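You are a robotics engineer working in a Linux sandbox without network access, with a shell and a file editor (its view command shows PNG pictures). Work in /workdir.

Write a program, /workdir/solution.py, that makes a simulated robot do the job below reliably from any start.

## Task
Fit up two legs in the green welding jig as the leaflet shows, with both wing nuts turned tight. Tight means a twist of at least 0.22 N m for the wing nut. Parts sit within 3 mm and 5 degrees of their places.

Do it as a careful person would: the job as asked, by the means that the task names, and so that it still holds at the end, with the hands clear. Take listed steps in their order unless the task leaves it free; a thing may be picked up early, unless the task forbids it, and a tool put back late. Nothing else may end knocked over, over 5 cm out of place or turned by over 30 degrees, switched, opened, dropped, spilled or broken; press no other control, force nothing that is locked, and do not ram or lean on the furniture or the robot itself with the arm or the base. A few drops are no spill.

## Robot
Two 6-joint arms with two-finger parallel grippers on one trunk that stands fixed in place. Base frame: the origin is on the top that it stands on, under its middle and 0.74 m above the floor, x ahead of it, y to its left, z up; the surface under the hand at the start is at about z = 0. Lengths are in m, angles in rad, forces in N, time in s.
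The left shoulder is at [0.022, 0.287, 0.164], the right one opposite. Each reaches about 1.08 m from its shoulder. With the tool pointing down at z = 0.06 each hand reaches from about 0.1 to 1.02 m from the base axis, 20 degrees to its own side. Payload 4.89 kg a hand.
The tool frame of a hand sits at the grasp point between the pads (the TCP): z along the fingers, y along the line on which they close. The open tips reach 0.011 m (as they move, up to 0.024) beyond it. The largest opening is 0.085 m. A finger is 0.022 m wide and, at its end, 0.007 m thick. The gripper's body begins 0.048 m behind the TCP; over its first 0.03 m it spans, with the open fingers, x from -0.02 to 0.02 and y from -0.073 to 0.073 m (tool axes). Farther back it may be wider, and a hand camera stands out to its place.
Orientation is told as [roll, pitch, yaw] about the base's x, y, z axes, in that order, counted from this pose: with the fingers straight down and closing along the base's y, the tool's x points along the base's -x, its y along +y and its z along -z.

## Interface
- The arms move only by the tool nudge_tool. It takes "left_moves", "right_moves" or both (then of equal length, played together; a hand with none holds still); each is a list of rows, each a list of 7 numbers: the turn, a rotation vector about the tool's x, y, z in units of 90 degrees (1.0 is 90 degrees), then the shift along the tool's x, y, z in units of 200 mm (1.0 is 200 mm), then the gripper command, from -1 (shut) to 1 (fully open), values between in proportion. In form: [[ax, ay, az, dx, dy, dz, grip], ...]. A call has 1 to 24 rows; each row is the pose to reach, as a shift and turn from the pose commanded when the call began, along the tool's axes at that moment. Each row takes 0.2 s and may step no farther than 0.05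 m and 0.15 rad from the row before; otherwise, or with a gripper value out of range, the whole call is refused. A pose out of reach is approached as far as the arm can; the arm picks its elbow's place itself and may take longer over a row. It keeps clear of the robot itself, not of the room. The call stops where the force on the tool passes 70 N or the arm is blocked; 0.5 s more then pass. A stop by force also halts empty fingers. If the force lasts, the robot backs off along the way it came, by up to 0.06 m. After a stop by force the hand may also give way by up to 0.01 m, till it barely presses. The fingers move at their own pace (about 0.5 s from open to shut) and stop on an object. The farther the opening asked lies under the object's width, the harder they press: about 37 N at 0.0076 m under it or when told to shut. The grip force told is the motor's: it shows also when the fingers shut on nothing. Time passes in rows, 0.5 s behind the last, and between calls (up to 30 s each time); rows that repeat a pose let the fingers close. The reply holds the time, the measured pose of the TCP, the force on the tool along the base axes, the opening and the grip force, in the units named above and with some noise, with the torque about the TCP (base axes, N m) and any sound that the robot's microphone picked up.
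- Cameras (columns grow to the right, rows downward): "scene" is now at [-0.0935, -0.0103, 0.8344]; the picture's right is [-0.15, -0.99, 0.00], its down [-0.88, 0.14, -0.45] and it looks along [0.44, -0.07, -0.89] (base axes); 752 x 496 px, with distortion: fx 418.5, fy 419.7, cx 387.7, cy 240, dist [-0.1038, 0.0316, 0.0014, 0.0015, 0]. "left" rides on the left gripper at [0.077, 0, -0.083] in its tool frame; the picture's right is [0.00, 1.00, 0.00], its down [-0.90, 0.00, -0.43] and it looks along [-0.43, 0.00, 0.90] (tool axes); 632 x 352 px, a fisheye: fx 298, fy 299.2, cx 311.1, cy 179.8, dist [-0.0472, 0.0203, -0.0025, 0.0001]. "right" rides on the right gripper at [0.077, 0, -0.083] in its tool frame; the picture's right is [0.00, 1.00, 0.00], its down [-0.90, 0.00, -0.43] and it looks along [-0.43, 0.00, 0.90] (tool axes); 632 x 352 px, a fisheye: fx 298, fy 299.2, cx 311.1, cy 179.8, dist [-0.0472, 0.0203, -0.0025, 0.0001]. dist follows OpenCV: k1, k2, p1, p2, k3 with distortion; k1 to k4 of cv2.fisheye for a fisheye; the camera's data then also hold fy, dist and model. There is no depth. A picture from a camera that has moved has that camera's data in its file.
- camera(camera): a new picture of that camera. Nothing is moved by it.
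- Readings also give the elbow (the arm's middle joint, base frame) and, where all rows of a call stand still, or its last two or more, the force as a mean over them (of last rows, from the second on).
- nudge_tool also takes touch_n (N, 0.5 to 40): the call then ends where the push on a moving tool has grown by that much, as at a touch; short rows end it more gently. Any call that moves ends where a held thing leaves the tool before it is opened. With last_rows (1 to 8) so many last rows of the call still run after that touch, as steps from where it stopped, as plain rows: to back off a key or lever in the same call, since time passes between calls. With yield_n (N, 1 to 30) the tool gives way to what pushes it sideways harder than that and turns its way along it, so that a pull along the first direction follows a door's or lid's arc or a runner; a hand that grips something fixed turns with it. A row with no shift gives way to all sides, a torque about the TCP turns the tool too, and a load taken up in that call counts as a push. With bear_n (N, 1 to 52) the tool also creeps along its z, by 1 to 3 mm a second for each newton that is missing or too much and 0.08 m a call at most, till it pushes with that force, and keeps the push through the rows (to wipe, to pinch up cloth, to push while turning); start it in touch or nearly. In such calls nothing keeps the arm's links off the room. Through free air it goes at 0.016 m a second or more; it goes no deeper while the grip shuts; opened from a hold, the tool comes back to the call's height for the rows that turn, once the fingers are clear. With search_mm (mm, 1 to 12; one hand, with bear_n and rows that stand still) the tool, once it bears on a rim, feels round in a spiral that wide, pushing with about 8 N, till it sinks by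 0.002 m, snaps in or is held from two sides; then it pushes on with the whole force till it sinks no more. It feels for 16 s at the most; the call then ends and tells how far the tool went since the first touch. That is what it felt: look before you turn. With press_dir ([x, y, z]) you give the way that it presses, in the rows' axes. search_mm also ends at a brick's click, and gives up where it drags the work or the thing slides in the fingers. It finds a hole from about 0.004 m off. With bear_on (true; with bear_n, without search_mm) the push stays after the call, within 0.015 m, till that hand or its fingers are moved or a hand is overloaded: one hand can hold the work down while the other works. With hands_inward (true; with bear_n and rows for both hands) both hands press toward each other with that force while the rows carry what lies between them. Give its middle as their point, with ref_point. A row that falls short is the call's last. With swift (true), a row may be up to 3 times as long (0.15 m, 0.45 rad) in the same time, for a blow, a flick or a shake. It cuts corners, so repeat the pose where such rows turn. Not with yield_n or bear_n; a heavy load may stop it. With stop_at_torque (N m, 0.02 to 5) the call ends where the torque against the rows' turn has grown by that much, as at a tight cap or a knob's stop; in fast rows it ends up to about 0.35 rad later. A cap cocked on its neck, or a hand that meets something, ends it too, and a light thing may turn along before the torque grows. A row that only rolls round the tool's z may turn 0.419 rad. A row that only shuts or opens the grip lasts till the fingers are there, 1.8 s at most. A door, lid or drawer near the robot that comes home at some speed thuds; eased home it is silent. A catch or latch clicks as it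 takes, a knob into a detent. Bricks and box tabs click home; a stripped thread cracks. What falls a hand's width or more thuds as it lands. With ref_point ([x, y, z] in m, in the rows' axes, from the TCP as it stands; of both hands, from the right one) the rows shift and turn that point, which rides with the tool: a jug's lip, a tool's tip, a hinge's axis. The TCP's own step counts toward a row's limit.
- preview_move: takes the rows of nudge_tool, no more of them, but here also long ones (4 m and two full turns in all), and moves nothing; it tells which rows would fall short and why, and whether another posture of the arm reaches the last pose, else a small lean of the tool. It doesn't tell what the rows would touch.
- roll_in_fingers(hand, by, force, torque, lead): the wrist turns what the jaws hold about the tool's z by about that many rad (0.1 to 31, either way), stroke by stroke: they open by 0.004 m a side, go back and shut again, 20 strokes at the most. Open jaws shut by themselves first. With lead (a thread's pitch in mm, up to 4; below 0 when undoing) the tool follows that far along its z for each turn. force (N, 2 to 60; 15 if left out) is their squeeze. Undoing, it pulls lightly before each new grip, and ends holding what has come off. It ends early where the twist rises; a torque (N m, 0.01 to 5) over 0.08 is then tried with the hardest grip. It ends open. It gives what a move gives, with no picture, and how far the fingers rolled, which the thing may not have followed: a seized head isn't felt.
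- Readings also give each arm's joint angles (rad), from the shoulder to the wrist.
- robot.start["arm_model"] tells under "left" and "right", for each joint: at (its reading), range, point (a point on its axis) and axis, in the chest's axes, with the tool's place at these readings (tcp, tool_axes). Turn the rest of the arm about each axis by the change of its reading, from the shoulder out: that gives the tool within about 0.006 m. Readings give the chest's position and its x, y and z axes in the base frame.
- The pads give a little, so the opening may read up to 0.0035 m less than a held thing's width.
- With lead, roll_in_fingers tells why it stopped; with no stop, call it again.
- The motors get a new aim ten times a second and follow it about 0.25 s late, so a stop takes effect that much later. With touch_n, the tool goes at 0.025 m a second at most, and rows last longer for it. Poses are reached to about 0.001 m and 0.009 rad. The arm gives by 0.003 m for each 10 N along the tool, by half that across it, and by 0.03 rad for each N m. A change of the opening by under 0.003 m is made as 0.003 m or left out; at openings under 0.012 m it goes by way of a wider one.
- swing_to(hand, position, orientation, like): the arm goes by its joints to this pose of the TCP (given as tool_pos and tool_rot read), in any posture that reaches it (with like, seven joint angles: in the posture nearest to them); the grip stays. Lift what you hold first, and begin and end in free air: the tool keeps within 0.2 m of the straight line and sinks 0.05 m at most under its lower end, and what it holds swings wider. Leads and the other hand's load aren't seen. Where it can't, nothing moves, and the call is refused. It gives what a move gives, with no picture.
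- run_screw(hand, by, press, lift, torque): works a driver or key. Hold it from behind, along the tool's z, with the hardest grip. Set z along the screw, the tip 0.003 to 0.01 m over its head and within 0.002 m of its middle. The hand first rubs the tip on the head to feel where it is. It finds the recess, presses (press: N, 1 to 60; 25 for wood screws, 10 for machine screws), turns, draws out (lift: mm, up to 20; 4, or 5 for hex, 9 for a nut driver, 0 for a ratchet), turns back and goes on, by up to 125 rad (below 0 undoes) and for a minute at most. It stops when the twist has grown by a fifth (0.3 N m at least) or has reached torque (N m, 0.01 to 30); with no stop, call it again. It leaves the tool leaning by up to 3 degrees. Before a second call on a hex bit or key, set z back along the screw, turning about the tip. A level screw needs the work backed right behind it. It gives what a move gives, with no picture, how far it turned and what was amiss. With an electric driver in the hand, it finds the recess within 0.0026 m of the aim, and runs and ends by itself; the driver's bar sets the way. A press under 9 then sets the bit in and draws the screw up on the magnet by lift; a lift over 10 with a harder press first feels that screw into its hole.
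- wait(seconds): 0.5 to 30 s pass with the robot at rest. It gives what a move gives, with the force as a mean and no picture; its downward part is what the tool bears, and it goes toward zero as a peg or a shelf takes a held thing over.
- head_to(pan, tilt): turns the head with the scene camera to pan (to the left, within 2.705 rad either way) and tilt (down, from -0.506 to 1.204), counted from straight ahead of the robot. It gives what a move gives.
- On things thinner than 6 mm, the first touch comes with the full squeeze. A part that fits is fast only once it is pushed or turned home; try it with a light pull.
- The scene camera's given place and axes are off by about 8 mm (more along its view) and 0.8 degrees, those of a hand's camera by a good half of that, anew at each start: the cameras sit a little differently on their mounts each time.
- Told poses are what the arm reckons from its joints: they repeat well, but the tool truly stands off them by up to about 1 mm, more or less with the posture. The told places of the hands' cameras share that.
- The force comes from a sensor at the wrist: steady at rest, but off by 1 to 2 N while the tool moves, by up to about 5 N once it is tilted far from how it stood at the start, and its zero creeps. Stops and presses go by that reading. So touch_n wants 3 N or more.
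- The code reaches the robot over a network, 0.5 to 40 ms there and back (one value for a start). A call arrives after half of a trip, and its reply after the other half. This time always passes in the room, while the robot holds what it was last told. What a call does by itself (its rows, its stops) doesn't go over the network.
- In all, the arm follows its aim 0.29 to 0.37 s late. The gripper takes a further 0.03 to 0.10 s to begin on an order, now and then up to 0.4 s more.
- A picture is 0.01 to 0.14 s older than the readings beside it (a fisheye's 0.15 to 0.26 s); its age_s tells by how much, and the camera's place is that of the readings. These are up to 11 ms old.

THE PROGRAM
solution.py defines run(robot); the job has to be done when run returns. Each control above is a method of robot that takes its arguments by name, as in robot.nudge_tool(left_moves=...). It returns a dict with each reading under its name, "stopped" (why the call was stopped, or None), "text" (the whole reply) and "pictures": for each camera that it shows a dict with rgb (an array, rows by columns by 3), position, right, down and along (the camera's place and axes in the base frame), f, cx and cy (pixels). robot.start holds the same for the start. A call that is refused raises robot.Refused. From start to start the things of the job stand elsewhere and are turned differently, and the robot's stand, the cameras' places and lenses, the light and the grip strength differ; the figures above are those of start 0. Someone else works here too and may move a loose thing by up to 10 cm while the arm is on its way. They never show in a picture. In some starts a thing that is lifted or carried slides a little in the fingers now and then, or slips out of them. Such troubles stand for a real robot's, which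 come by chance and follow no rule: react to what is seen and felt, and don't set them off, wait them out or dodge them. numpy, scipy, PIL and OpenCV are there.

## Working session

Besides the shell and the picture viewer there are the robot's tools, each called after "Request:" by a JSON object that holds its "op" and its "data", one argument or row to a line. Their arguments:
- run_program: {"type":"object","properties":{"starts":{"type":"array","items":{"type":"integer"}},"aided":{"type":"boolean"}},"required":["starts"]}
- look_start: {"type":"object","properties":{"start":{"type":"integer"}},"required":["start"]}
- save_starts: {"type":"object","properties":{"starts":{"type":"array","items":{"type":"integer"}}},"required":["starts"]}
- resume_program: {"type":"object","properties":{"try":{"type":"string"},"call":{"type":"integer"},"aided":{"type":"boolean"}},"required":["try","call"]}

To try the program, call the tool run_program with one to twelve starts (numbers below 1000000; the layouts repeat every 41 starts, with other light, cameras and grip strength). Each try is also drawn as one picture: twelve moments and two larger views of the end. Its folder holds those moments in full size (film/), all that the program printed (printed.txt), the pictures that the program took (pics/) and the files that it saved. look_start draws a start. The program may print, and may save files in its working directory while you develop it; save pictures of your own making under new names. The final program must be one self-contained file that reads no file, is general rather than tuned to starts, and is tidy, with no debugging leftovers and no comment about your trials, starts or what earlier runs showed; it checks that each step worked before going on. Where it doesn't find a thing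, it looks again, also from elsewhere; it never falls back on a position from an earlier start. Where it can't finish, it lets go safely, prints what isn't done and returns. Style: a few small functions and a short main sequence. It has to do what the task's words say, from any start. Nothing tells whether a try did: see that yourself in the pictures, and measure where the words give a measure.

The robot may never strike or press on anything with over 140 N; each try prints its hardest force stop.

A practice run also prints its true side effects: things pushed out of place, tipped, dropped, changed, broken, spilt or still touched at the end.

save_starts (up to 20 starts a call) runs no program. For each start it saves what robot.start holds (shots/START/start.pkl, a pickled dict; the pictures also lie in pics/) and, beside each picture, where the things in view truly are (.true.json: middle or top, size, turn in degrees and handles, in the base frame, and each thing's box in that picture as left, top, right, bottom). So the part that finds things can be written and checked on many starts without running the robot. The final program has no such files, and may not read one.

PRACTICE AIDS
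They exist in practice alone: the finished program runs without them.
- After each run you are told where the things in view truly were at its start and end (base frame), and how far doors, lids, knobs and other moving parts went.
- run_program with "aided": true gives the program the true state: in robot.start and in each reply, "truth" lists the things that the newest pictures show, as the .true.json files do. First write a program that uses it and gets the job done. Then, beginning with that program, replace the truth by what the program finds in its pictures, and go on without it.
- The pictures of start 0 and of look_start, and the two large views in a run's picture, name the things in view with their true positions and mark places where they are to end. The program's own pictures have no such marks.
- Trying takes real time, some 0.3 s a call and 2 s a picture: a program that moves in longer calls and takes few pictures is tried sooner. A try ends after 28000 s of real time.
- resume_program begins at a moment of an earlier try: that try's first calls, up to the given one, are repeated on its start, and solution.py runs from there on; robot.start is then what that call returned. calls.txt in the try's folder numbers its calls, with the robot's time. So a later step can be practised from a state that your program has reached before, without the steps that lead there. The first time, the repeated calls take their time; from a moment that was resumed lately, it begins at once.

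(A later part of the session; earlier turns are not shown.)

```bash
cd /workdir; cat src/e_cell.py src/f_plan.py
```

```text
# ---------------------------------------------------------------- what is where, and ways through it

MAST = np.vstack([rod((0, 0, 0.02), (0.04, 0, 0.07), 0.058, 2), rod((0, 0, 0.1), (-0.15, 0, 0.75), 0.035, 14)])
OVERVIEWS = [(0.42, 0.3, 0.33, 0), (0.36, 0.3, 0.3, -2.2), (0.3, 0.05, 0.3, -1.57), (0.3, 0, 0.3, 0),
             (0.36, 0.2, 0.3, 1.57), (0.33, 0.15, 0.3, 2.2)]
JIG_VIEWS = [(0, 0.03, 0.18, 1.57), (0, 0, 0.12, 0), (0, -0.03, 0.18, -1.57)]
TABLE = (0, 0.62, -0.68, 0.68)


def ball_gap(a, b):
    return (cdist(a[:, :3], b[:, :3]) - a[:, 3:] - b[:, 3]).min()


class Room:
    """The things on the table as obstacles."""

    def __init__(self, things):
        boxes = [(inv(thing.pose @ T), half) for thing in things for T, half in thing.kind.boxes]
        self.frames = np.reshape([frame for frame, _ in boxes], (-1, 4, 4))
        self.halves = np.reshape([half for _, half in boxes], (-1, 3))

    def gap(self, balls):
        local = balls[:, :3] @ self.frames[:, :3, :3].transpose(0, 2, 1) + self.frames[:, None, :3, 3]
        return (norm(np.maximum(abs(local) - self.halves[:, None], 0), axis=2) - balls[:, 3]).min(initial=1)


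def clearance(arm, T, gap, room, load=EMPTY, margin=0.0, slack=0.1):
    """The room to spare round an arm with its tool at T, beyond the least that it needs; below 0 it doesn't fit."""
    joints, links = posture(arm.side, T)
    if (joints < JOINT_LOW + slack).any() or (joints > JOINT_HIGH - slack).any():
        return -1
    hand = hand_balls(round(gap, 3))
    hand = placed(T, np.vstack([hand + np.outer(np.clip(-hand[:, 2] * 0.06, 0.0015, 0.006), (0, 0, 0, 1)), load]))
    moving = np.vstack([hand, links[7:] + (0, 0, 0, 0.012)])
    bulky = moving[moving[:, 3] > 0.015]
    from_robot = min(ball_gap(moving, arm.fixtures), ball_gap(np.vstack([hand, links[-2:]]), links[:15]))
    return min(room.gap(moving) - margin, (bulky[:, 2] - bulky[:, 3]).min(), 0.4 * from_robot)


class Cell:
    """The robot and what it knows of the table."""

    def __init__(self, robot):
        self.robot, self.things, self.fitted = robot, [], []
        self.held, self.doubt, self.dice = None, 0.0, np.random.default_rng(0)
        self.arms = [Arm(robot, "left"), Arm(robot, "right")]
        for arm, other in itertools.permutations(self.arms):
            arm.fixtures = np.vstack([MAST, posture(other.side, other.park)[1], placed(other.park, hand_balls(0))])

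    def room(self, *but):
        return Room([thing for thing in self.things + self.fitted if thing not in but and not thing.lost])

    def route(self, arm, A, B, *but):
        """Up, over and down from A to B, no higher than is needed; None if there is no clear way."""
        def clear(poses, margin):
            return all(clearance(arm, T, arm.opening, room, arm.load, margin, 0) > 0 for T in poses)

        def climb(T, height):
            ways = ((0, 0, 1), T[:3, 2] / T[2, 2], (0.6, 0, 1), (2, 0, 1))
            tops = (pose(*np.multiply(way, max(height - T[2, 3], 0))) @ T for way in ways)
            return next((top for top in tops if clear([top], 0.018) and clear(between(T, top), 0)), None)

        room, (low, high) = self.room(*but), sorted((A[2, 3], B[2, 3]))
        for height in np.r_[np.arange(high, 0.45, 0.03), np.arange(high - 0.04, low - 0.04, -0.04)]:
            up, down = climb(A, height), climb(B, height)
            if up is not None and down is not None and clear(over := swing(arm.side, up, down), 0.018):
                return [up, *over, B]
        return None

    def travel(self, arm, goal, *but):
        for other in self.arms:
            if other is not arm and other.away and goal is not arm.park:
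                self.travel(other, other.park)
        arm.away, way = True, self.route(arm, arm.aim, goal, *but)
        if not way and arm.move(raised(arm.aim, 0.05), step=0.01, touch_n=15):
            way = self.route(arm, arm.aim, goal, *but)
        if not way or not arm.follow([T for A, B in zip([arm.aim, *way], way) for T in between(A, B, 0.045, 0.145)]):
            raise Trouble(arm.stopped or f"the {arm.name} arm did not get through")
        arm.away = goal is not arm.park

    def view_from(self, arm, goal):
        self.travel(arm, goal)
        return arm.look()

    def overviews(self, arm):
        arm.opening, views = 0, []
        for x, y, z, turn in OVERVIEWS:
            dx, dy = self.dice.uniform(-1, 1, 2) * min(self.doubt, 0.08)
            with contextlib.suppress(Trouble):
                views.append(self.view_from(arm, pose(x + dx, y * arm.side + dy, z, rz=turn * arm.side) @ DOWN))
        return views

    def calibrate(self, arm, views):
        """Find where the jig is by this arm's reckoning, and how its camera sits."""
        edges = JIG.rests[0].edges
        found = [match for view in views
                 for match in detect([view], edges[::2], np.arange(-0.7, 0.71, 0.05), (0.15, 0.5, -0.3, 0.3), 4 * MM)]
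        if not found:
            raise Trouble("the jig was not found")
        jig = max(found, key=lambda match: match[0])[1]
        views += [self.view_from(arm, jig @ pose(x, y * arm.side, z, rz=turn * arm.side) @ DOWN)
                  for x, y, z, turn in JIG_VIEWS]
        n, support = fit_edges(views, edges, lambda n, v: inv(v.told @ pose(*n[:6])) @ jig @ pose(n[6], n[7], rz=n[8]),
                               np.array([0.006] * 3 + [0.015] * 3 + [0.01, 0.01, 0.03]), (16, 8, 4, 2, 2))
        dbg('CAL', arm.name, max(m[0] for m in found), support, n * 1000)
        if support < 0.7:
            raise Trouble("the jig was not seen clearly")
        arm.lens_error, arm.jig = pose(*n[:6]), jig @ pose(n[6], n[7], rz=n[8])
        for view in views:
            view.pose = view.told @ arm.lens_error

    def survey(self):
        """Look over the whole table with both hands and note where the things are that are not accounted for."""
        views = []
        for arm in self.arms:
            mine = self.overviews(arm)
            if arm.jig is None:
                self.calibrate(arm, mine)
            views += mine
        self.things = [thing for thing in self.things if thing.kind not in (JIG, LEAFLET, BLOCK)]
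        self.things.append(Thing(JIG, None, self.arms[0].jig))
        for kind in (LEAFLET, BLOCK, PLATE, LONG_BAR, BRIDGE, SHORT_BAR, NUT):
            self.note(views, kind, kind.rests, TABLE, {LEAFLET: 0.45, BLOCK: 0.55}.get(kind, 0.7))
        plates = [thing.pose[:2, 3] for thing in self.things if thing.rest is PLATE.rests[1]]
        if len(plates) == 2 and not any(thing.kind is STAND for thing in self.things):
            x, y = plates[1] - plates[0]
            self.things.append(Thing(STAND, None, pose(*sum(plates) / 2, rz=np.arctan2(y, x))))

    def note(self, views, kind, rests, area, least, cell=2 * MM):
        """Add the missing things of a kind that the pictures show well enough in one of these rests."""
        known = [thing for thing in self.things + self.fitted if thing.kind is kind and not thing.lost]
        if len(known) == kind.count:
            return
        for merit, thing in find(views, kind, rests, area, cell):
            x, y, _ = apply(inv(self.arms[0].jig), thing.top)
            under_jig = not thing.perched and abs(x) < 0.075 and abs(y) < 0.15
            new = all(norm(thing.top - other.top) > 0.013 for other in known)
            dbg('FOUND', kind.name, thing.rest in kind.rests and kind.rests.index(thing.rest), round(merit, 2), thing.top, new and not under_jig)
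            if merit > least and new and not under_jig and len(known) < kind.count:
                known.append(thing)
                self.things.append(thing)
        if len(known) == kind.count:
            self.things = [thing for thing in self.things if not (thing.kind is kind and thing.lost)]


def find(views, kind, rests, area, cell):
    """What looks like a thing of this kind, the surest first: [(merit, thing)]."""
    matches = [(score, rest, T) for rest in rests for score, T in
               detect(views, moved(rest.pose, rest.edges), np.arange(0, 2 * pi / rest.turns, 0.1), area, cell)]
    tried, found = [], []
    for score, rest, T in sorted(matches, key=lambda match: -match[0]):
        if len(tried) < 16 and sum(apart(T, other) < 0.015 for other in tried) < 3:
            tried.append(T)
            T, support = refine(views, rest.edges, T @ rest.pose, rest.play)
            found.append(((score + support) / 2, Thing(kind, rest, T)))
    return sorted(found, key=lambda item: -item[0])


# ---------------------------------------------------------------- choosing a grasp

TILTS = np.radians([0, 15, -15, 30, -30, 45, -45, 55, -55, 35, -35])
ELBOW_ROOM = 0.012


@dataclass(eq=False)
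class Move:
    """An arm takes a thing, with the tool at `hold` in the thing's frame, and lets it go at `goal`.
    The `result` is how it then lies on the table; there is none for a move into the jig."""
    cost: float
    arm: Arm
    thing: Thing
    grip: Grip
    lean: np.ndarray
    hold: np.ndarray
    goal: np.ndarray
    result: Thing = None


def opening(grip):
    return min(grip.width + ELBOW_ROOM, MAX_GAP)


def hover(T):
    return raised(T, 0.03) @ pose(z=-0.04)


def outer_balls(kind, hold):
    """Small balls all over a held thing, in the tool frame."""
    return np.vstack([placed(inv(hold) @ T, np.array(list(itertools.product(
        *(np.linspace(-h, h, int(h / 0.012) + 2) for h in half), [2 * MM])))) for T, half in kind.boxes])


def grasp(thing, grip, lean, goal):
    """The hold that bites deepest and keeps the finger tips off the table at both ends of a move; and its bite."""
    frame = thing.pose @ grip.frame
    slope = 0 if thing.kind is NUT else np.arcsin(frame[2, 1])
    tips = inv(thing.pose) @ pose(*frame[:3, 3], rz=heading(frame)) @ pose(rx=slope) @ lean
    shifts = np.outer(np.arange(0, 10.1, 0.5), (MM, -MM)).ravel()
    bites = np.full(len(shifts), grip.bite)
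    for x, y, z, height in ((T @ tips)[2] for T in (thing.pose, goal, *grip.floors)):
        corner = 0.011 * abs(x) + (grip.width / 2 + 0.007) * abs(y)
        bites = np.minimum(bites, (height - min(1.2 * MM, height / 7) + shifts * x - corner) / -z if z < -0.1 else -1)
    best = np.minimum(bites, 0.011 - abs(shifts)).argmax()
    return tips @ pose(shifts[best], 0, bites[best] - finger_reach(grip.width)), bites[best]


def strain(arm, T, gap, room):
    """What it costs to have the tool there: it grows with lean, reach and tightness; infinite if it doesn't fit."""
    spare = clearance(arm, T, gap, room)
    if spare < 0 or T[2, 2] > -0.505 or clearance(arm, hover(T), gap, room) < 0:
        return np.inf
    failed = sum(apart(T, other) < 0.02 and norm(vector(inv(T) @ other)[3:]) < 0.1 for other in arm.blocked)
    return 1 + T[2, 2] + 0.7 * apart(T, pose(0.06, 0.42 * arm.side)) ** 3 + 1.5 * np.exp(-spare / 0.004) + failed


def moves(cell, thing, goals, in_jig):
    """All ways of taking the thing to one of the goals, the easiest first."""
    around, found = cell.room(thing), []
    there = Room([other for other in cell.things if other is not thing and other.kind is not JIG]) if in_jig else around
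    for arm, grip, tilt, flip in itertools.product(cell.arms, thing.kind.grips, TILTS[:1 if in_jig else None], (0, pi)):
        lean = pose(ry=tilt) @ DOWN @ pose(rz=flip)
        if abs((thing.pose @ grip.frame)[2, 1]) > 0.5 or (in_jig and not grip.places):
            continue
        if strain(arm, thing.pose @ grasp(thing, grip, lean, thing.pose)[0], opening(grip), around) == np.inf:
            continue
        for extra, goal in goals:
            hold, bite = grasp(thing, grip, lean, goal)
            start, end = thing.pose @ hold, goal @ hold
            if bite < 0.8 * MM or abs(end[2, 1]) > grip.slope or end[2, 2] > (-0.995 if in_jig else -0.505):
                continue
            cost = extra + strain(arm, start, opening(grip), around) + strain(arm, end, opening(grip), there)
            if cost < np.inf and not (in_jig and thing.kind is NUT and not can_turn(arm, end, there)):
                cost += 0.1 * thing.kind.grips.index(grip) + np.exp(-bite / MM)
                found.append(Move(cost, arm, thing, grip, lean, hold, goal))
    return sorted(found, key=lambda move: move.cost + cell.doubt * cell.dice.random())


def can_turn(arm, T, room):
    """Whether the tool has room for a half turn clockwise from T."""
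    return all(clearance(arm, T @ pose(rz=turn), 0.055, room) > 0.005 for turn in np.linspace(0, pi, 19))


def free_spots(cell, thing, stance):
    """Goals (extra cost, pose) on bare table for a thing that is to rest in this stance."""
    room, spots = cell.room(thing), []
    need = max(half.max() for _, half in thing.kind.boxes) + 0.02
    for x, y in itertools.product(np.arange(0.12, 0.58, 0.02), np.arange(-0.48, 0.49, 0.02)):
        ball = np.array([[x, y, 0.01, need]])
        spare = min(room.gap(ball), *(ball_gap(ball, arm.fixtures) - 0.08 for arm in cell.arms))
        if spare > 0:
            spots.append((0.3 * apart(pose(x, y), thing.pose) + 0.5 * np.exp(-spare / 0.03), pose(x, y)))
    chosen = []
    for cost, T in sorted(spots, key=lambda item: item[0]):
        if len(chosen) < 8 and all(apart(T, other) > 0.1 for _, other in chosen):
            chosen.append((cost, T))
    return [(cost, T @ pose(rz=turn) @ stance) for cost, T in chosen for turn in np.arange(8) * pi / 4]


def ways(cell, thing, place, rests):
    """Moves that start the thing on its way into the jig, with a stop on the table in each of these rests."""
    if not rests:
        turns = 12 if thing.kind is NUT else thing.kind.rests[0].turns
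        yield from moves(cell, thing, [(0, place @ pose(rz=2 * pi * k / turns)) for k in range(turns)], True)
        return
    start, tried, rest = thing.pose, [], rests[0]
    lean = UPRIGHT if rest is thing.way_up[0] or rest.lean is None else rest.lean
    for move in moves(cell, thing, free_spots(cell, thing, rest.pose @ lean), False):
        if not any(move.goal is goal for goal in tried):
            tried.append(move.goal)
            result = Thing(thing.kind, rest, move.goal @ inv(lean))
            thing.pose = result.pose
            onward = next(ways(cell, thing, place, rests[1:]), None)
            thing.pose = start
            if onward:
                yield replace(move, cost=move.cost + onward.cost, result=result)


def next_move(cell, things, place):
    """The easiest next move for one of the things. One that lies badly is first put down elsewhere as it is."""
    found = []
    for skip in (1, 0):
        for thing in things:
            if not (skip and thing.perched):
                found += itertools.islice(ways(cell, thing, place, thing.way_up[skip:]), 4)
        if any(move.cost < 0.6 * len(move.thing.way_up) + 0.4 for move in found):
            break
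    for move in sorted(found, key=lambda move: move.cost + cell.doubt * cell.dice.random()):
        if cell.route(move.arm, move.arm.park, hover(move.thing.pose @ move.hold)):
            return move
    raise Trouble("no way to take it was found")
```

```bash
cd /workdir; cat src/g_act.py dev/base.py dev/hook.py; cat tmp/sum.py tmp/lg.py
```

```text
# ---------------------------------------------------------------- handling the parts

THREAD, PITCH, SLIDE, TIGHT = 7.3 * MM, 1.25 * MM, 7 * MM, 0.4


def vantage(cell, arm, point, near):
    """A pose from which the hand's camera sees the point well, turned much like `near`."""
    room, poses = cell.room(), []
    for lean, way, turn in itertools.product((0, 0.3, 0.55), *[np.arange(8) * pi / 4] * 2):
        T = pose(*point, lean * np.cos(way), lean * np.sin(way)) @ pose(rz=heading(near) + turn) @ DOWN
        poses.append((lean + 0.05 * norm(vector(inv(near) @ T)[3:]), T @ pose(-0.05, 0.05 * arm.side, -0.11)))
    for _, T in sorted(poses, key=lambda item: item[0]):
        if clearance(arm, T, arm.opening, room) > 0.008 and cell.route(arm, arm.aim, T) and cell.route(arm, T, near):
            return T
    raise Trouble("it cannot be looked at")


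def measure(cell, arm, thing, above):
    """Look at a thing from two sides, ending at `above`, and bring its pose up to date."""
    views = [cell.view_from(arm, vantage(cell, arm, thing.top, above)), cell.view_from(arm, above)]
    (x, y, _), rest, was = thing.top, thing.rest, thing.pose
    found = detect(views, moved(pose(-x, -y) @ was, rest.edges), np.arange(-0.8, 0.81, 0.05),
                   (x - 0.015, x + 0.015, y - 0.015, y + 0.015), MM)
    score, T = found[0] if found else (0, pose(x, y))
    T, support = refine(views, rest.edges, T @ pose(-x, -y) @ was, rest.play, (4, 2))
    dbg('MEASURE', thing.kind.name, round(score, 2), round(support, 2), (vector(inv(was) @ T) * 1000).round(1))
    thing.pose, thing.lost = T, score + support < 1.1
    if thing.lost:
        raise Trouble("it is not where it was")


def perches(kind):
    """The ways in which a dropped thing may lie on other things."""
    sides = {tuple(rest.pose[2, :3].round()): rest for rest in kind.rests[::-1]}.values()
    return [rest.perched(pose(z=z) @ pose(ry=tip)) for rest in sides
            for z in np.arange(0.003, 0.06, 0.006) for tip in (0, 0.17, 0.34, 0.5)]


def look_for(cell, thing):
    """Search close to where a thing was lost, on the table and on top of other things, and then everywhere."""
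    x, y, z = thing.top
    arm, views, kind = min(cell.arms, key=lambda arm: apart(arm.tool, thing.pose)), [], thing.kind
    for way in np.arange(5) * 0.4 * pi + cell.dice.random():
        point = x + 0.07 * np.cos(way), y + 0.07 * np.sin(way), 0.1 if kind is LONG_BAR else 0.05
        with contextlib.suppress(Trouble):
            views.append(cell.view_from(arm, vantage(cell, arm, point, arm.aim)))
    HOOK('search', arm, thing, views)
    area = x - 0.13, x + 0.13, y - 0.13, y + 0.13
    if views:
        cell.note(views, kind, kind.rests, area, 0.75, 1.5 * MM)
        cell.note(views, kind, perches(kind), area, 0.6)
    if thing in cell.things:
        cell.survey()
    if thing in cell.things:
        raise Trouble("it was not found again")


def holds(move):
    return move.arm.opening == 0 and abs(move.arm.gap - move.grip.width) < 3 * MM


def close_on(cell, move):
    """Look at the thing and shut the fingers on it."""
    arm, thing = move.arm, move.thing
    arm.opening = opening(move.grip)
    measure(cell, arm, thing, hover(thing.pose @ move.hold))
    move.hold, _ = grasp(thing, move.grip, move.lean, move.goal)
    goal = thing.pose @ move.hold
    if clearance(arm, goal, arm.opening, cell.room(thing), slack=0.03) < -MM:
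        raise Trouble("it lies otherwise than it seemed")
    if not (arm.move(raised(goal, 0.03)) and arm.move(goal, step=0.004, touch_n=6)):
        arm.blocked.append(goal)
        back_off(arm)
        raise Trouble("the fingers met something on the way down")
    cell.held = move
    arm.grip(0)
    if not holds(move):
        raise Trouble("the fingers did not close on it")
    x, _, z, _, lean, _ = vector(inv(goal) @ arm.tool)
    move.hold = move.hold @ pose(x, 0, z, ry=lean)


def take(cell, move):
    close_on(cell, move)
    move.arm.load = outer_balls(move.thing.kind, move.hold)
    if not back_off(move.arm):
        raise Trouble("it slipped from the fingers")


def back_off(arm):
    """Lift what is held straight up, or draw empty fingers out along their length."""
    clear = raised(arm.aim, 0.03) if len(arm.load) else arm.aim @ pose(z=-0.04)
    return arm.follow(between(arm.aim, clear, 0.008) + between(clear, hover(arm.aim)))


def let_go(cell, spread):
    arm, cell.held = cell.held.arm, None
    arm.load = EMPTY
    arm.grip(min(arm.gap + spread, MAX_GAP))
    back_off(arm)


def set_down(cell, move):
    """Put the held thing on the table."""
    arm, goal = move.arm, move.goal @ move.hold
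    cell.travel(arm, hover(goal), move.thing)
    HOOK('hover', arm, move)
    if arm.move(raised(goal, 0.03)) and arm.move(raised(goal, 0.01), step=0.005, touch_n=6):
        arm.move(raised(goal, -0.015), step=0.0015, touch_n=3)
    dbg('SET', (vector(inv(goal) @ arm.tool) * 1000).round(1))
    if arm.tool[2, 3] > goal[2, 3] + 0.02 or not holds(move):
        raise Trouble("it did not come to rest on the table")
    move.thing.pose, move.thing.rest = move.result.pose, move.result.rest
    let_go(cell, ELBOW_ROOM)


def lower_into(move, seat, search_mm):
    """Lower the held part till it bears, feeling for the opening if it stops short; True if it went home.

    A part that has slid in the fingers is home while the tool is still a little above its seat.
    """
    arm, nut = move.arm, move.thing.kind is NUT
    if arm.move(raised(seat, 0.01 if nut else 0.025), step=0.005, touch_n=8):
        arm.move(raised(seat, -0.002), step=0.002, touch_n=8)
    dbg('LOWER', (vector(inv(seat) @ arm.tool) * 1000).round(1), arm.force)
    if holds(move) and not nut:
        arm.stay(8, bear_n=8, yield_n=3)
        dbg('BEAR', (vector(inv(seat) @ arm.tool) * 1000).round(1), arm.force)
        if arm.tool[2, 3] < seat[2, 3] + 1.5 * MM:
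            return True
    if holds(move):
        arm.stay(3, bear_n=8, search_mm=search_mm)
        dbg('FEEL', (vector(inv(seat) @ arm.tool) * 1000).round(1), arm.force, str(arm.stopped)[28:90])
    if not holds(move):
        raise Trouble("it slipped from the fingers")
    return "sank" in str(arm.stopped) and arm.tool[2, 3] < seat[2, 3] + SLIDE and apart(arm.tool, seat) < 4 * MM


def screw_down(arm, seat, height):
    """Turn the nut in the fingers, which is `height` above its seat, by half turns until it is tight."""
    for stroke in range(1, 19):
        start = arm.tool
        arm.nudge([(0, 0, PITCH * k / 48, 0, 0, pi * k / 24) for k in range(1, 25)], stop_at_torque=0.3)
        dbg('TURN', stroke, round((arm.tool[2, 3] - seat[2, 3]) * 1000, 1), arm.torque, arm.force, arm.gap, arm.stopped and 'stop')
        if not arm.stopped:
            seat = pose(*(start + arm.tool)[:2, 3] / 2 - seat[:2, 3]) @ seat
        for _ in range(round((pi - abs(vector(inv(start) @ arm.aim)[5])) / 0.07)):
            if arm.torque[2] < TIGHT:
                arm.nudge([(0, 0, 0, 0, 0, 0.07)] * 3)
                dbg('CREEP', arm.torque, arm.force, arm.gap)
        if arm.torque[2] >= TIGHT:
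            return
        arm.grip(0.052)
        start = raised(seat, max(height - stroke * PITCH / 2, 0))
        halfway = start @ pose(rz=pi / 2)
        if not arm.follow(between(arm.aim, halfway, spin=0.14) + between(halfway, start, spin=0.14)):
            break
        arm.grip(0)
        if abs(arm.gap - NUT.grips[0].width) > 3 * MM:
            break
    raise Trouble("the nut did not get tight")


def leave(cell, move, height):
    """Let go of a part in the jig, a nut once it is tight, and look how it sits."""
    arm, thing = move.arm, move.thing
    place = arm.jig @ inv(cell.arms[0].jig) @ move.goal
    arm.load = EMPTY
    if thing.kind is NUT:
        screw_down(arm, place @ move.hold, height)
        place, thing.tight = pose(*place[:3, 3], rz=heading(arm.tool @ inv(move.hold))), True
    thing.pose, thing.rest = place, thing.kind.rests[0].perched()
    let_go(cell, 5 * MM)
    measure(cell, arm, thing, arm.aim)
    HOOK('placed', arm, move)
    thing.pose = cell.arms[0].jig @ inv(arm.jig) @ thing.pose


def fit(cell, move):
    """Put the held part in its place in the jig."""
    arm, thing = move.arm, move.thing
    seat = arm.jig @ inv(cell.arms[0].jig) @ move.goal @ move.hold
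    above = raised(seat, 0.067 - move.goal[2, 3])
    cell.travel(arm, above, thing)
    HOOK('hover', arm, move)
    for search_mm in (3, 5):
        if lower_into(move, raised(seat, THREAD) if thing.kind is NUT else seat, search_mm):
            return leave(cell, move, THREAD)
        arm.move(above, step=0.008)
    raise Trouble("it did not go home")


def tighten(cell, nut, place):
    """Go on with a nut that is already on its stud."""
    for move in moves(cell, nut, [(0, pose(*place[:3, 3], rz=heading(nut.pose)))], True)[:1]:
        close_on(cell, move)
        return leave(cell, move, np.clip(nut.pose[2, 3] - place[2, 3], 0, THREAD))
    raise Trouble("there is no room to turn it")


def is_home(thing, place):
    off, period = inv(place) @ thing.pose, 2 * pi / thing.kind.rests[0].turns
    done = thing.tight if thing.kind is NUT else abs((heading(off) + period / 2) % period - period / 2) < 0.08
    return done and norm(off[:3, 3]) < 2.7 * MM and off[2, 2] > np.cos(0.08)


def free_hand(cell):
    """After a mishap, put back what is still held, or note where it was lost."""
    move = cell.held
    if move and holds(move) and len(move.arm.load):
        with contextlib.suppress(Trouble):
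            set_down(cell, replace(move, goal=move.thing.pose, result=move.thing))
    if cell.held:
        move.thing.pose, move.thing.lost = move.arm.tool @ inv(move.hold), True
        with contextlib.suppress(Trouble):
            let_go(cell, ELBOW_ROOM)


def advance(cell, kind, place):
    """Take the next step toward having a part of this kind in its place; True once it is there."""
    things = [thing for thing in cell.things if thing.kind is kind]
    if not things:
        return cell.survey()
    place = cell.arms[0].jig @ place
    for thing in things:
        if thing.lost:
            return look_for(cell, thing)
        if is_home(thing, place):
            cell.things.remove(thing)
            cell.fitted.append(thing)
            return True
        if kind is NUT and apart(thing.pose, place) < 4 * MM and thing.pose[2, 2] > 0.95:
            return tighten(cell, thing, place)
    move = next_move(cell, [thing for thing in things if thing.perched] or things, place)
    dbg('MOVE', kind.name, move.arm.name, kind.grips.index(move.grip), round(move.cost, 2), vector(move.thing.pose)[:3], move.result and vector(move.goal)[:3], (move.thing.pose @ move.hold)[:3, 2].round(2))
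    take(cell, move)
    return set_down(cell, move) if move.result else fit(cell, move)


def do_step(cell, kind, place):
    for _ in range(24):
        try:
            if advance(cell, kind, place):
                cell.doubt = 0.0
                return True
        except Trouble as trouble:
            dbg('TROUBLE', kind.name, trouble)
            cell.doubt += 0.05
            free_hand(cell)
    return False


def run(robot):
    robot = SPY(robot)
    cell = Cell(robot)
    for number, (kind, place) in enumerate(STEPS):
        if not do_step(cell, kind, place):
            print("Not fitted:", ", ".join(kind.name for kind, _ in STEPS[number:]))
            break
    for arm in cell.arms:
        with contextlib.suppress(Trouble):
            cell.travel(arm, arm.park)


import pickle, functools
np.set_printoptions(precision=4,suppress=True,linewidth=170)
LOG=open('dev.txt','w')
def dbg(*a): print(*a,file=LOG,flush=True)
class Spy:
    def __init__(s,r): s.r=r; s.start=r.start; s.Refused=r.Refused; s.truth=r.start.get('truth'); s.n=0; s.last=r.start; s.side='left'
    def __getattr__(s,name):
        def call(**kw):
            rep=getattr(s.r,name)(**kw); s.n+=1
            if rep.get('truth'): s.truth=rep['truth']
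            if 't' in rep:
                s.last=rep
                side='left' if 'left_moves' in kw or kw.get('hand')=='left' else 'right' if 'right_moves' in kw or kw.get('hand')=='right' else getattr(s,'side','left')
                s.side=side
                extra=[l for l in rep['text'].split('\n') if not l.startswith(('t:','left_','right_','chest','head pan','left joints','right joints'))]
                dbg(f"#{s.n} t{rep['t']} {name[:5]} {side[0]}",len(kw.get(side+'_moves',[])),{k:v for k,v in kw.items() if 'moves' not in k} or '',rep[side+'_tool_pos'],rep[side+'_tool_rot'],'F',rep[side+'_force'],'T',rep[side+'_wrist_torque'],'gap',rep[side+'_finger_gap'],rep[side+'_grasp_force'],*extra)
            elif name=='preview_move': dbg(f'#{s.n} preview',rep['text'][:160])
            else: dbg(f'#{s.n}',name,kw)
            return rep
        return call
    def things(s,name): return [t for t in s.truth if t['name']==name]
SHOTS=[]; SEARCHES=[]; DROP=0.8; CELL=None
MID={'fixing plate':1.5,'short bar':8,'clamp bridge':10,'wing nut':12,'long bar':60}
def SPY(robot):
    global ROBOT
    ROBOT=Spy(robot)
    old=Arm.look
    def look(a):
        v=old(a); v.index=len(SHOTS); SHOTS.append(dict(tag='look',n=ROBOT.n,arm=a.name,tool=a.tool,gap=a.gap,pic=v.lens,truth=ROBOT.truth)); return v
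    Arm.look=look
    return ROBOT
def HOOK(tag,arm,move,views=None):
    if tag=='search':
        SEARCHES.append(dict(kind=move.kind.name,top=move.top,views=[v.index for v in views],known=[(t.kind.name,t.top) for t in CELL.things+CELL.fitted if t.rest and not t.lost]))
        if ROBOT.truth: dbg('SEARCH',move.top,[(t['centre'],t['yaw'],t['tilt'],t['foot_top_z']) for t in ROBOT.things(move.kind.name)])
        dbg('SEARCHNO',len(SEARCHES)-1)
    if tag=='placed':
        SHOTS[-1].update(tag=tag,kind=move.thing.kind.name,goal=arm.jig@inv(CELL.arms[0].jig)@move.goal)
        if ROBOT.truth and ROBOT.things(move.thing.kind.name):
            c=apply(SHOTS[-1]['goal'],[0,0,MID[move.thing.kind.name]*MM])
            t=min(ROBOT.things(move.thing.kind.name),key=lambda t:norm(t['centre']-c))
            dbg('TRUTH',tag,((t['centre']-c)*1000).round(1),t['yaw'],t['tilt'],t['foot_top_z'])
    if tag=='hover' and DROP and not move.result and CELL.doubt==0 and len(CELL.fitted)>=FIRST and RNG.random()<DROP:
        d=RNG.uniform(-1,1,3)*(0.07,0.09,0.6)*RNG.choice((0.3,1))
        arm.move(raised(arm.aim,0.03)); arm.move(pose(d[0],d[1])@arm.aim@pose(rz=d[2]),touch_n=5)
        ld=arm.load; arm.grip(arm.gap+0.008); arm.grip(0); dbg('DROPPED',d); raise Trouble('dropped for practice')
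_free=free_hand
def free_hand(cell):
    _free(cell)
    if cell.doubt>0.28: raise SystemError
_run=run
_Cell=Cell
def Cell(r):
    global CELL,RNG,FIRST
    RNG=np.random.default_rng(int(abs(r.start['left_tool_pos'][0])*1e4))
    FIRST=RNG.choice((0,2,6,8,10))
    CELL=_Cell(r); return CELL
def run(robot):
    try: _run(robot)
    except SystemError: print("gave up")
    finally:
        pickle.dump((SHOTS,{a.name:(a.lens_error,a.jig) for a in CELL.arms},SEARCHES),open('log.pkl','wb'))
        print('fitted',len(CELL.fitted),'t',ROBOT.last['t'],'calls',ROBOT.n)
import sys,glob,re
# compact summary of dev logs: sum.py RUNNO [-v]
for d in sorted(glob.glob(f'/workdir/runs/{int(sys.argv[1]):03d}_start*'),key=lambda s:int(s.split('start')[1])):
    if len(sys.argv)>2 and d.split('start')[1] not in sys.argv[2:]: continue
    cnt=0
    print('==',d.split('/')[-1]); n='0'; last=''; o=[]; tq=[]; turns=0
    try: L=open(d+'/dev.txt').read().split('\n')
    except FileNotFoundError: continue
    for l in L:
        if l.startswith('#'):
            n=l.split()[0]
            if re.search('thud|crack|sound',l): print('  ',n,'SOUND',l[l.find('gap'):][:150])
            continue
        w=l.split()
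        if not w: continue
        if w[0]=='MOVE': last=l
        if w[0] in('TROUBLE','DROPPED') and (cnt:=cnt+1)<9: print('  ',n,l[8:100],'|',last[5:65] if w[0]=='TROUBLE' else '')
        if w[0]=='MEASURE':
            s=[float(x) for x in re.findall(r' (\d\.\d+)',l[:l.find('[')])]
            if len(s)==2 and sum(s)<1.4 and cnt<9: print('  ',n,l)
        if w[0]=='TURN': turns=int(w[1])
        if w[0] in('TURN','CREEP'): tz=l.split('[')[1].split(']')[0].split()[2]
        if w[0]=='TRUTH':
            v=[float(x) for x in l.split('[')[1].split(']')[0].split()]
            o.append(f"{sum(x*x for x in v)**.5:.1f}"+(f"({turns},{tz})" if 'nut' in last else ''))
    print('   off',*o)
import sys,pickle,glob,numpy as np,cv2
src=''.join(open(f).read() for f in sorted(glob.glob('/workdir/src/*.py')))
def dbg(*a): pass
def HOOK(*a): pass
exec(compile(src,'sol','exec'))
from vis import tile,save
np.set_printoptions(precision=4,suppress=True,linewidth=170)
class Log:
    def __init__(s,run):
        s.shots,s.arms,s.searches=pickle.load(open(f'/workdir/runs/{run}/log.pkl','rb'))
    def view(s,i):
        sh=s.shots[i]; f=hand_balls(sh['gap'])
        return View(sh['pic'],s.arms[sh['arm']][0],placed(sh['tool'],f[f[:,2]>-0.075]))
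    def at(s,n): return max(i for i,sh in enumerate(s.shots) if sh['n']<=n)
def crop(v,p,half=50,k=4,marks=None):
    c=v.pixels(apply(inv(v.pose),p)); x,y=np.round(c).astype(int)
    im=cv2.copyMakeBorder(v.lens['rgb'],400,400,400,400,cv2.BORDER_CONSTANT)[y+400-half:y+400+half,x+400-half:x+400+half]
    im=cv2.resize(im,None,fx=k,fy=k,interpolation=cv2.INTER_CUBIC)
    if marks is not None:
        for q in v.pixels(apply(inv(v.pose),marks)):
            u=((q-(x-half,y-half)+.5)*k-.5); cv2.circle(im,(int(u[0]),int(u[1])),1,(255,255,0),-1)
    return im
```

```bash
cd /workdir; ls runs/021_start6; grep -v '^#' runs/021_start6/dev.txt | grep -v -E '^(FOUND|TURN|CREEP|BEAR|LOWER)' | cut -c1-170 | tail -70
```

```text
calls.txt
dev.txt
film
film.png
log.pkl
pics
printed.txt
solution.py
SEARCH [0.2137 0.0386 0.0101] [([0.209, 0.053, 0.008], -56.0, 90, [-0.004, 0.021]), ([0.343, 0.127, 0.06], 145.0, 0, [0.048, 0.072])]
SEARCHNO 4
MOVE wing nut right 3 1.64 [0.2179 0.0575 0.0084] [ 0.408  -0.42    0.0084] [-0. -0. -1.]
MEASURE wing nut 0.91 0.91 [-0.1 -0.1  0.1  4.8  7.8  1.4]
TROUBLE wing nut the fingers did not close on it
SEARCH [0.2062 0.0492 0.01  ] [([0.199, 0.068, 0.008], -42.0, 90, [-0.004, 0.021]), ([0.343, 0.127, 0.06], 145.0, 0, [0.048, 0.072])]
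SEARCHNO 5
MOVE wing nut right 3 1.77 [0.2065 0.0747 0.0084] [ 0.48   -0.252   0.0084] [-0. -0. -1.]
MEASURE wing nut 0.87 0.75 [-0.   0.2 -0.2 -0.4 -0.1  8.4]
TROUBLE wing nut it slipped from the fingers
SEARCH [0.1977 0.0638 0.0799] [([0.11, 0.064, 0.012], -99.0, 0, [0.0, 0.024]), ([0.343, 0.127, 0.06], 145.0, 0, [0.048, 0.072])]
SEARCHNO 6
MOVE wing nut right 0 1.27 [0.1096 0.061  0.    ] [ 0.48 -0.24  0.  ] [-0.04 -0.26 -0.97]
MEASURE wing nut 0.86 0.93 [  0.2  -0.3   0.   -0.   -0.  -10.6]
SET [-0.   0.3 -0.  -2.   2.  -0.2]
MOVE wing nut right 0 0.16 [ 0.48 -0.24  0.  ] None [ 0.  0. -1.]
MEASURE wing nut 0.9 0.95 [-0.1 -3.   0.  -0.   0.  -3.8]
FEEL [-3.  -1.6 -0.8 -6.9 16.  -5.5] [ 0.1 -1.4  1.3] ): it sank and bears again, or is held from two sides; the com
MEASURE wing nut 0.69 0.82 [  0.1  -0.4   0.8   9.   -0.3 515.5]
TRUTH placed [0.4 2.4 0.3] -28.0 0 [0.048, 0.072]
MOVE long bar right 0 0.17 [ 0.2964 -0.2265  0.005 ] None [-0.  0. -1.]
MEASURE long bar 0.95 0.96 [-0.3  0.  -0.  -0.  -0.   8.3]
DROPPED [ 0.0132  0.0211 -0.176 ]
TROUBLE long bar dropped for practice
SEARCH [0.393  0.1089 0.2172] [([0.317, -0.168, 0.065], -109.0, 0, [0.005, 0.125]), ([0.502, 0.103, 0.008], -69.0, 90, [0.0, 0.016])]
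SEARCHNO 7
MOVE long bar right 0 0.18 [ 0.3163 -0.1699  0.005 ] None [-0.  0. -1.]
MEASURE long bar 0.94 1.0 [ -0.7  -0.1  -0.   -0.    0.  -20.4]
MEASURE long bar 0.67 0.66 [  0.1  -0.    0.8  -3.4  -4.  -66.8]
TRUTH placed [0.3 2.4 0. ] 0.0 0 [0.024, 0.144]
MOVE long bar right 2 1.53 [0.4453 0.0786 0.008 ] [ 0.42  -0.48   0.008] [-0.  0. -1.]
MEASURE long bar 0.9 0.99 [-0.   0.5  0.6  5.8 -0.1 -0. ]
SET [-0.2  0.2 -0.6  0.  -2.   0.2]
MOVE long bar right 0 0.81 [ 0.42  -0.48   0.008] [ 0.42 -0.48  0.  ] [-0.   -0.71 -0.71]
MEASURE long bar 0.91 1.0 [-0.  -0.4 -2.1  1.8 -0.   0. ]
SET [ 1.4 -0.4  1.8  1.   1.7  1. ]
MOVE long bar right 0 0.14 [ 0.42 -0.48  0.  ] None [ 0.  0. -1.]
MEASURE long bar 0.94 1.0 [ -1.3  -2.   -0.    0.   -0.  -19. ]
DROPPED [-0.0167  0.0072  0.0699]
TROUBLE long bar dropped for practice
SEARCH [0.3626 0.0148 0.2173] [([0.38, 0.09, 0.084], 0.0, 0, [0.024, 0.144]), ([0.322, 0.025, 0.05], 165.0, 119, [0.012, 0.088])]
SEARCHNO 8
TROUBLE long bar it was not found again
SEARCH [0.3626 0.0148 0.2173] [([0.38, 0.09, 0.084], 0.0, 0, [0.024, 0.144]), ([0.322, 0.025, 0.05], 165.0, 119, [0.012, 0.088])]
SEARCHNO 9
MOVE long bar right 0 0.4 [ 0.3323 -0.1154  0.0154] [ 0.5  -0.38  0.  ] [ 0.12  0.23 -0.97]
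MEASURE long bar 0.42 0.24 [  3.2 -10.8   0.6  13.1   5.1 -47.2]
TROUBLE long bar it is not where it was
SEARCH [ 0.3023 -0.149   0.128 ] [([0.38, 0.09, 0.084], 0.0, 0, [0.024, 0.144]), ([0.322, 0.025, 0.05], 165.0, 119, [0.012, 0.088])]
SEARCHNO 10
MOVE long bar right 0 0.4 [ 0.3023 -0.059   0.0509] [ 0.44 -0.46  0.  ] [ 0.  0. -1.]
MEASURE long bar 0.21 0.19 [-10.4 -16.5  -2.  -82.9   0.8 496. ]
TROUBLE long bar it is not where it was
SEARCH [ 0.3091 -0.0519  0.169 ] [([0.38, 0.09, 0.084], 0.0, 0, [0.024, 0.144]), ([0.322, 0.025, 0.05], 165.0, 119, [0.012, 0.088])]
SEARCHNO 11
MOVE long bar right 2 1.63 [0.3729 0.0585 0.0404] [ 0.46 -0.38  0.  ] [ 0.02  0.26 -0.97]
MEASURE long bar 0.87 0.62 [  8.5 -10.4   0.2 -17.6  -2.1  97.2]
SET [ -5.4   0.7 -11.5   3.5  -1.    3.5]
MOVE long bar right 0 0.15 [ 0.46 -0.38  0.  ] None [ 0.  0. -1.]
MEASURE long bar 0.28 0.24 [ 13.   14.3  -0.    0.    0.  -24.4]
TROUBLE long bar it is not where it was
SEARCH [ 0.4457 -0.367   0.12  ] [([0.459, -0.419, 0.008], -1.0, 90, [0.0, 0.016]), ([0.322, 0.025, 0.05], 165.0, 119, [0.012, 0.088])]
SEARCHNO 12
MOVE long bar right 0 0.86 [ 0.4581 -0.481   0.008 ] [ 0.46 -0.48  0.  ] [-0.   -0.57 -0.82]
MEASURE long bar 0.91 1.0 [-0.   0.2  0.4  2.5 -0.   0. ]
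SET [ 0.9  0.3  1.1 -2.1 -2.4  4.8]
MOVE long bar right 0 0.15 [ 0.46 -0.48  0.  ] None [ 0.  0. -1.]
MEASURE long bar 0.96 0.91 [-0.2 -0.5 -0.  -0.   0.  15.1]
MEASURE long bar 0.93 0.93 [ 0.8 -0.1 -0.1 -2.4 -3.8 59.6]
TRUTH placed [0.3 1.4 0. ] 0.0 180 [0.024, 0.144]
```

```bash
cd /workdir; for s in 1 4 7; do echo == $s; grep -v '^#' runs/021_start$s/dev.txt | grep -v -E '^(FOUND|TURN|CREEP|BEAR|LOWER|SEARCHNO)' | cut -c1-170 | tail -22; done
```

```text
== 1
SEARCH [ 0.3402 -0.0803  0.1126] [([0.281, -0.04, 0.032], 180.0, 90, [0.024, 0.04]), ([0.33, 0.089, 0.032], 180.0, 90, [0.024, 0.04]), ([0.306, -0.095, 0.035], 2.0, 90, [
MOVE short bar right 0 1.59 [ 0.3046 -0.0943  0.027 ] [ 0.36 -0.48  0.  ] [-0.05 -0.   -1.  ]
MEASURE short bar 0.8 0.85 [ 0.   1.2  0.2  0.3 28.   1.1]
SET [-0.1 -0.1 -1.8 -3.1  0.1 -4. ]
MOVE short bar right 0 0.11 [ 0.36 -0.48  0.  ] None [ 0.  0. -1.]
MEASURE short bar 0.93 1.0 [-2.5  0.9  0.   0.   0.   2.9]
FEEL [ 0.3 -1.7  1.6 -4.  71.   0.6] [ 0.5 -1.9  1. ] ): it sank and bears again, or is held from two sides; the com
MEASURE short bar 0.84 0.84 [-1.  -0.5  0.5  2.9 25.6 -0. ]
TRUTH placed [ 1.7 -0.4 -0. ] 0.0 90 [0.024, 0.04]
MOVE clamp bridge right 0 0.45 [ 0.2754 -0.2972  0.    ] [ 0.38 -0.48  0.  ] [-0.23  0.11 -0.97]
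MEASURE clamp bridge 0.91 1.0 [-0.2 -0.1  0.  -0.   0.  -2. ]
SET [ 0.2 -0.3 -0.1 -0.1 -3.1  0.2]
MOVE clamp bridge right 0 0.15 [ 0.38 -0.48  0.  ] None [ 0.  0. -1.]
MEASURE clamp bridge 0.9 1.0 [-0.6  1.8  0.   0.  -0.   0.5]
DROPPED [-0.0021 -0.0179  0.0586]
TROUBLE clamp bridge dropped for practice
SEARCH [0.2894 0.0595 0.1173] [([0.082, -0.159, 0.01], -75.0, 0, [0.0, 0.02]), ([0.297, 0.007, 0.022], 0.0, 0, [0.012, 0.032])]
TROUBLE clamp bridge no way to take it was found
TROUBLE clamp bridge no way to take it was found
TROUBLE clamp bridge no way to take it was found
TROUBLE clamp bridge no way to take it was found
TROUBLE clamp bridge no way to take it was found
== 4
CAL left 0.82159024 0.9141763772107832 [-0.8476  4.7447 -2.3539 -4.2553  2.7557  1.9427  7.1992  1.9677 -0.19  ]
CAL right 0.7977428 0.9344195306052565 [-6.5111  3.7158  5.995  -2.0055  5.8376  0.4267  7.5741 -5.0316 -0.7391]
MOVE fixing plate left 1 0.44 [0.3799 0.311  0.018 ] None [ 0.  0. -1.]
MEASURE fixing plate 0.9 1.0 [-0.  -0.2 -0.  -0.  -0.   0.8]
DROPPED [-0.0143 -0.0106  0.0115]
TROUBLE fixing plate dropped for practice
SEARCH [0.3291 0.0164 0.099 ] [([0.34, -0.001, 0.039], -43.0, 40, [0.012, 0.065]), ([0.422, 0.231, 0.02], -62.0, 0, [0.018, 0.021])]
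TROUBLE fixing plate it was not found again
SEARCH [0.3291 0.0164 0.099 ] [([0.34, -0.001, 0.039], -43.0, 40, [0.012, 0.065]), ([0.422, 0.231, 0.02], -62.0, 0, [0.018, 0.021])]
TROUBLE fixing plate it was not found again
SEARCH [0.3291 0.0164 0.099 ] [([0.34, -0.001, 0.039], -43.0, 40, [0.012, 0.065]), ([0.422, 0.231, 0.02], -62.0, 0, [0.018, 0.021])]
TROUBLE fixing plate it was not found again
SEARCH [0.3291 0.0164 0.099 ] [([0.34, -0.001, 0.039], -43.0, 40, [0.012, 0.065]), ([0.422, 0.231, 0.02], -62.0, 0, [0.018, 0.021])]
TROUBLE fixing plate it was not found again
SEARCH [0.3291 0.0164 0.099 ] [([0.34, -0.001, 0.039], -43.0, 40, [0.012, 0.065]), ([0.422, 0.231, 0.02], -62.0, 0, [0.018, 0.021])]
TROUBLE fixing plate it was not found again
== 7
MEASURE clamp bridge 0.86 1.0 [ 0.1 -0.5  0.8 17.5 -6.8 -2.9]
TRUTH placed [0.4 0.4 0.3] 135.0 0 [0.028, 0.048]
MOVE wing nut right 1 1.53 [ 0.079  -0.1524  0.0084] [ 0.36   -0.468   0.0084] [-0.05 -0.25 -0.97]
MEASURE wing nut 0.93 1.0 [ 0.   1.8 -0.1 26.   0.1 53.5]
SET [-0.1 -0.4 -0.1 -0.5 -1.6  1.1]
MOVE wing nut right 1 1.04 [ 0.36   -0.468   0.0084] [ 0.36 -0.48  0.  ] [ 0.    0.82 -0.57]
MEASURE wing nut 0.84 0.83 [   0.     1.8   -0.1   11.9    5.  -187.2]
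SET [-0.1 -0.1  0.1 -3.2  1.6 -0.4]
MOVE wing nut right 0 0.16 [ 0.36 -0.48  0.  ] None [-0.  0. -1.]
MEASURE wing nut 0.91 0.95 [  1.1  -0.4   0.    0.    0.  -12.5]
DROPPED [ 0.002  -0.0094 -0.1204]
TROUBLE wing nut dropped for practice
SEARCH [0.2948 0.0683 0.1121] [([0.334, -0.013, 0.02], 173.0, 90, [0.008, 0.033]), ([0.169, -0.386, 0.009], 178.0, 90, [0.0, 0.017])]
MOVE wing nut left 1 1.88 [ 0.3362 -0.001   0.0233] [0.42   0.448  0.0084] [-0. -0. -1.]
MEASURE wing nut 0.81 0.68 [   0.9   -2.6    0.6 -132.1   10.3   23.1]
TROUBLE wing nut it lies otherwise than it seemed
MOVE wing nut left 4 2.81 [ 0.3335 -0.0011  0.0223] [0.42   0.448  0.0084] [-0. -0. -1.]
MEASURE wing nut 0.85 0.8 [ 1.  -0.  -0.  -0.   7.8 29.2]
TROUBLE wing nut it lies otherwise than it seemed
TROUBLE wing nut no way to take it was found
TROUBLE wing nut no way to take it was found
TROUBLE wing nut no way to take it was found
```

```bash
cd /workdir; grep -v '^#' runs/021_start5/dev.txt | grep -v -E '^(TURN|CREEP|BEAR|LOWER)' | grep -v -E '^FOUND.* 0\.[0-5][0-9]* \[' | cut -c1-170 | tail -48
```

```text
MEASURE clamp bridge 0.88 1.0 [  0.7  -0.2   0.4 -22.5   6.9  -0.3]
TRUTH placed [128.4 504.  -27.7] 0.0 180 [0.0, 0.021]
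MOVE clamp bridge left 8 3.55 [0.42 0.48 0.02] [0.42  0.47  0.011] [ 0.   -0.82 -0.57]
MEASURE clamp bridge 0.64 0.61 [ 0.3 -0.   0.   0.   0.   1.3]
TROUBLE clamp bridge the fingers did not close on it
SEARCH [0.4197 0.4802 0.0121] [([0.411, 0.462, 0.01], 1.0, 180, [0.0, 0.02]), ([0.293, -0.024, 0.038], -135.0, 0, [0.028, 0.048])]
SEARCHNO 5
FOUND clamp bridge 2 0.67 [0.4104 0.4619 0.012 ] True
FOUND clamp bridge False 0.63 [0.4077 0.4604 0.0209] True
FOUND clamp bridge False 0.62 [0.4116 0.4606 0.0195] False
MOVE clamp bridge left 0 0.38 [0.4137 0.4603 0.0018] [0.42 0.48 0.  ] [-0. -0. -1.]
MEASURE clamp bridge 0.66 0.44 [ -7.1  -1.3  -2.5 -21.8 -11.8  13.7]
TROUBLE clamp bridge the fingers did not close on it
SEARCH [0.4156 0.4613 0.0209] [([0.345, 0.43, 0.01], 2.0, 180, [0.0, 0.02]), ([0.293, -0.024, 0.038], -135.0, 0, [0.028, 0.048])]
SEARCHNO 6
FOUND clamp bridge 2 0.65 [0.3431 0.4287 0.012 ] True
FOUND clamp bridge False 0.66 [0.3433 0.4286 0.0129] True
MOVE clamp bridge left 1 3.79 [0.3433 0.4285 0.0209] [0.42 0.48 0.02] [-0.    0.01 -1.  ]
MEASURE clamp bridge 0.61 0.72 [-0.5 -0.1  0.4 -0.9 -1.3  0.8]
SET [ 0.  -0.   0.1 -0.   1.9  5.4]
MOVE clamp bridge left 8 3.56 [0.42 0.48 0.02] [0.4129 0.4871 0.011 ] [ 0.58 -0.58 -0.57]
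MEASURE clamp bridge 0.62 0.67 [ 1.  -0.2  0.  -0.  -0.   7. ]
TROUBLE clamp bridge the fingers did not close on it
SEARCH [0.4199 0.4797 0.0115] [([0.421, 0.48, 0.01], -135.0, 180, [0.0, 0.02]), ([0.293, -0.024, 0.038], -135.0, 0, [0.028, 0.048])]
SEARCHNO 7
FOUND clamp bridge 2 0.67 [0.4385 0.4707 0.012 ] True
FOUND clamp bridge False 0.61 [0.4373 0.4668 0.0217] True
MOVE clamp bridge left 0 0.39 [0.4421 0.4706 0.0027] [0.44 0.48 0.  ] [ 0.2   0.16 -0.97]
MEASURE clamp bridge 0.67 0.5 [  1.   -5.9  -0.5 -25.  -17.  116.4]
TROUBLE clamp bridge the fingers did not close on it
SEARCH [0.4333 0.4707 0.0209] [([0.421, 0.48, 0.01], -135.0, 180, [0.0, 0.02]), ([0.293, -0.024, 0.038], -135.0, 0, [0.028, 0.048])]
SEARCHNO 8
FOUND clamp bridge 2 0.62 [0.4386 0.4707 0.012 ] True
FOUND leaflet 0 0.85 [ 0.4901 -0.1433  0.0159] True
FOUND post block 0 0.75 [ 0.415  -0.2756  0.028 ] True
FOUND clamp bridge 2 0.65 [0.4389 0.4708 0.012 ] True
FOUND clamp bridge 0 0.62 [0.4371 0.4639 0.02  ] True
TROUBLE clamp bridge it was not found again
SEARCH [0.4333 0.4707 0.0209] [([0.421, 0.48, 0.01], -135.0, 180, [0.0, 0.02]), ([0.293, -0.024, 0.038], -135.0, 0, [0.028, 0.048])]
SEARCHNO 9
FOUND clamp bridge 2 0.6 [0.4387 0.4707 0.012 ] True
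FOUND clamp bridge False 0.62 [0.4383 0.4712 0.0115] True
MOVE clamp bridge left 0 0.36 [ 0.4371  0.4718 -0.0085] [0.44 0.48 0.  ] [-0.04  0.05 -1.  ]
MEASURE clamp bridge 0.81 0.67 [ -0.3  -0.7  -2.4   7.3 -20.4   8.9]
SET [ 0.2 -0.1 10.  -2.  -2.5  3.6]
MOVE clamp bridge left 0 0.25 [0.44 0.48 0.  ] None [-0.  0. -1.]
MEASURE clamp bridge 0.74 0.49 [ -0.4   1.3  -0.    0.    0.  -13.8]
TROUBLE clamp bridge the fingers did not close on it
```

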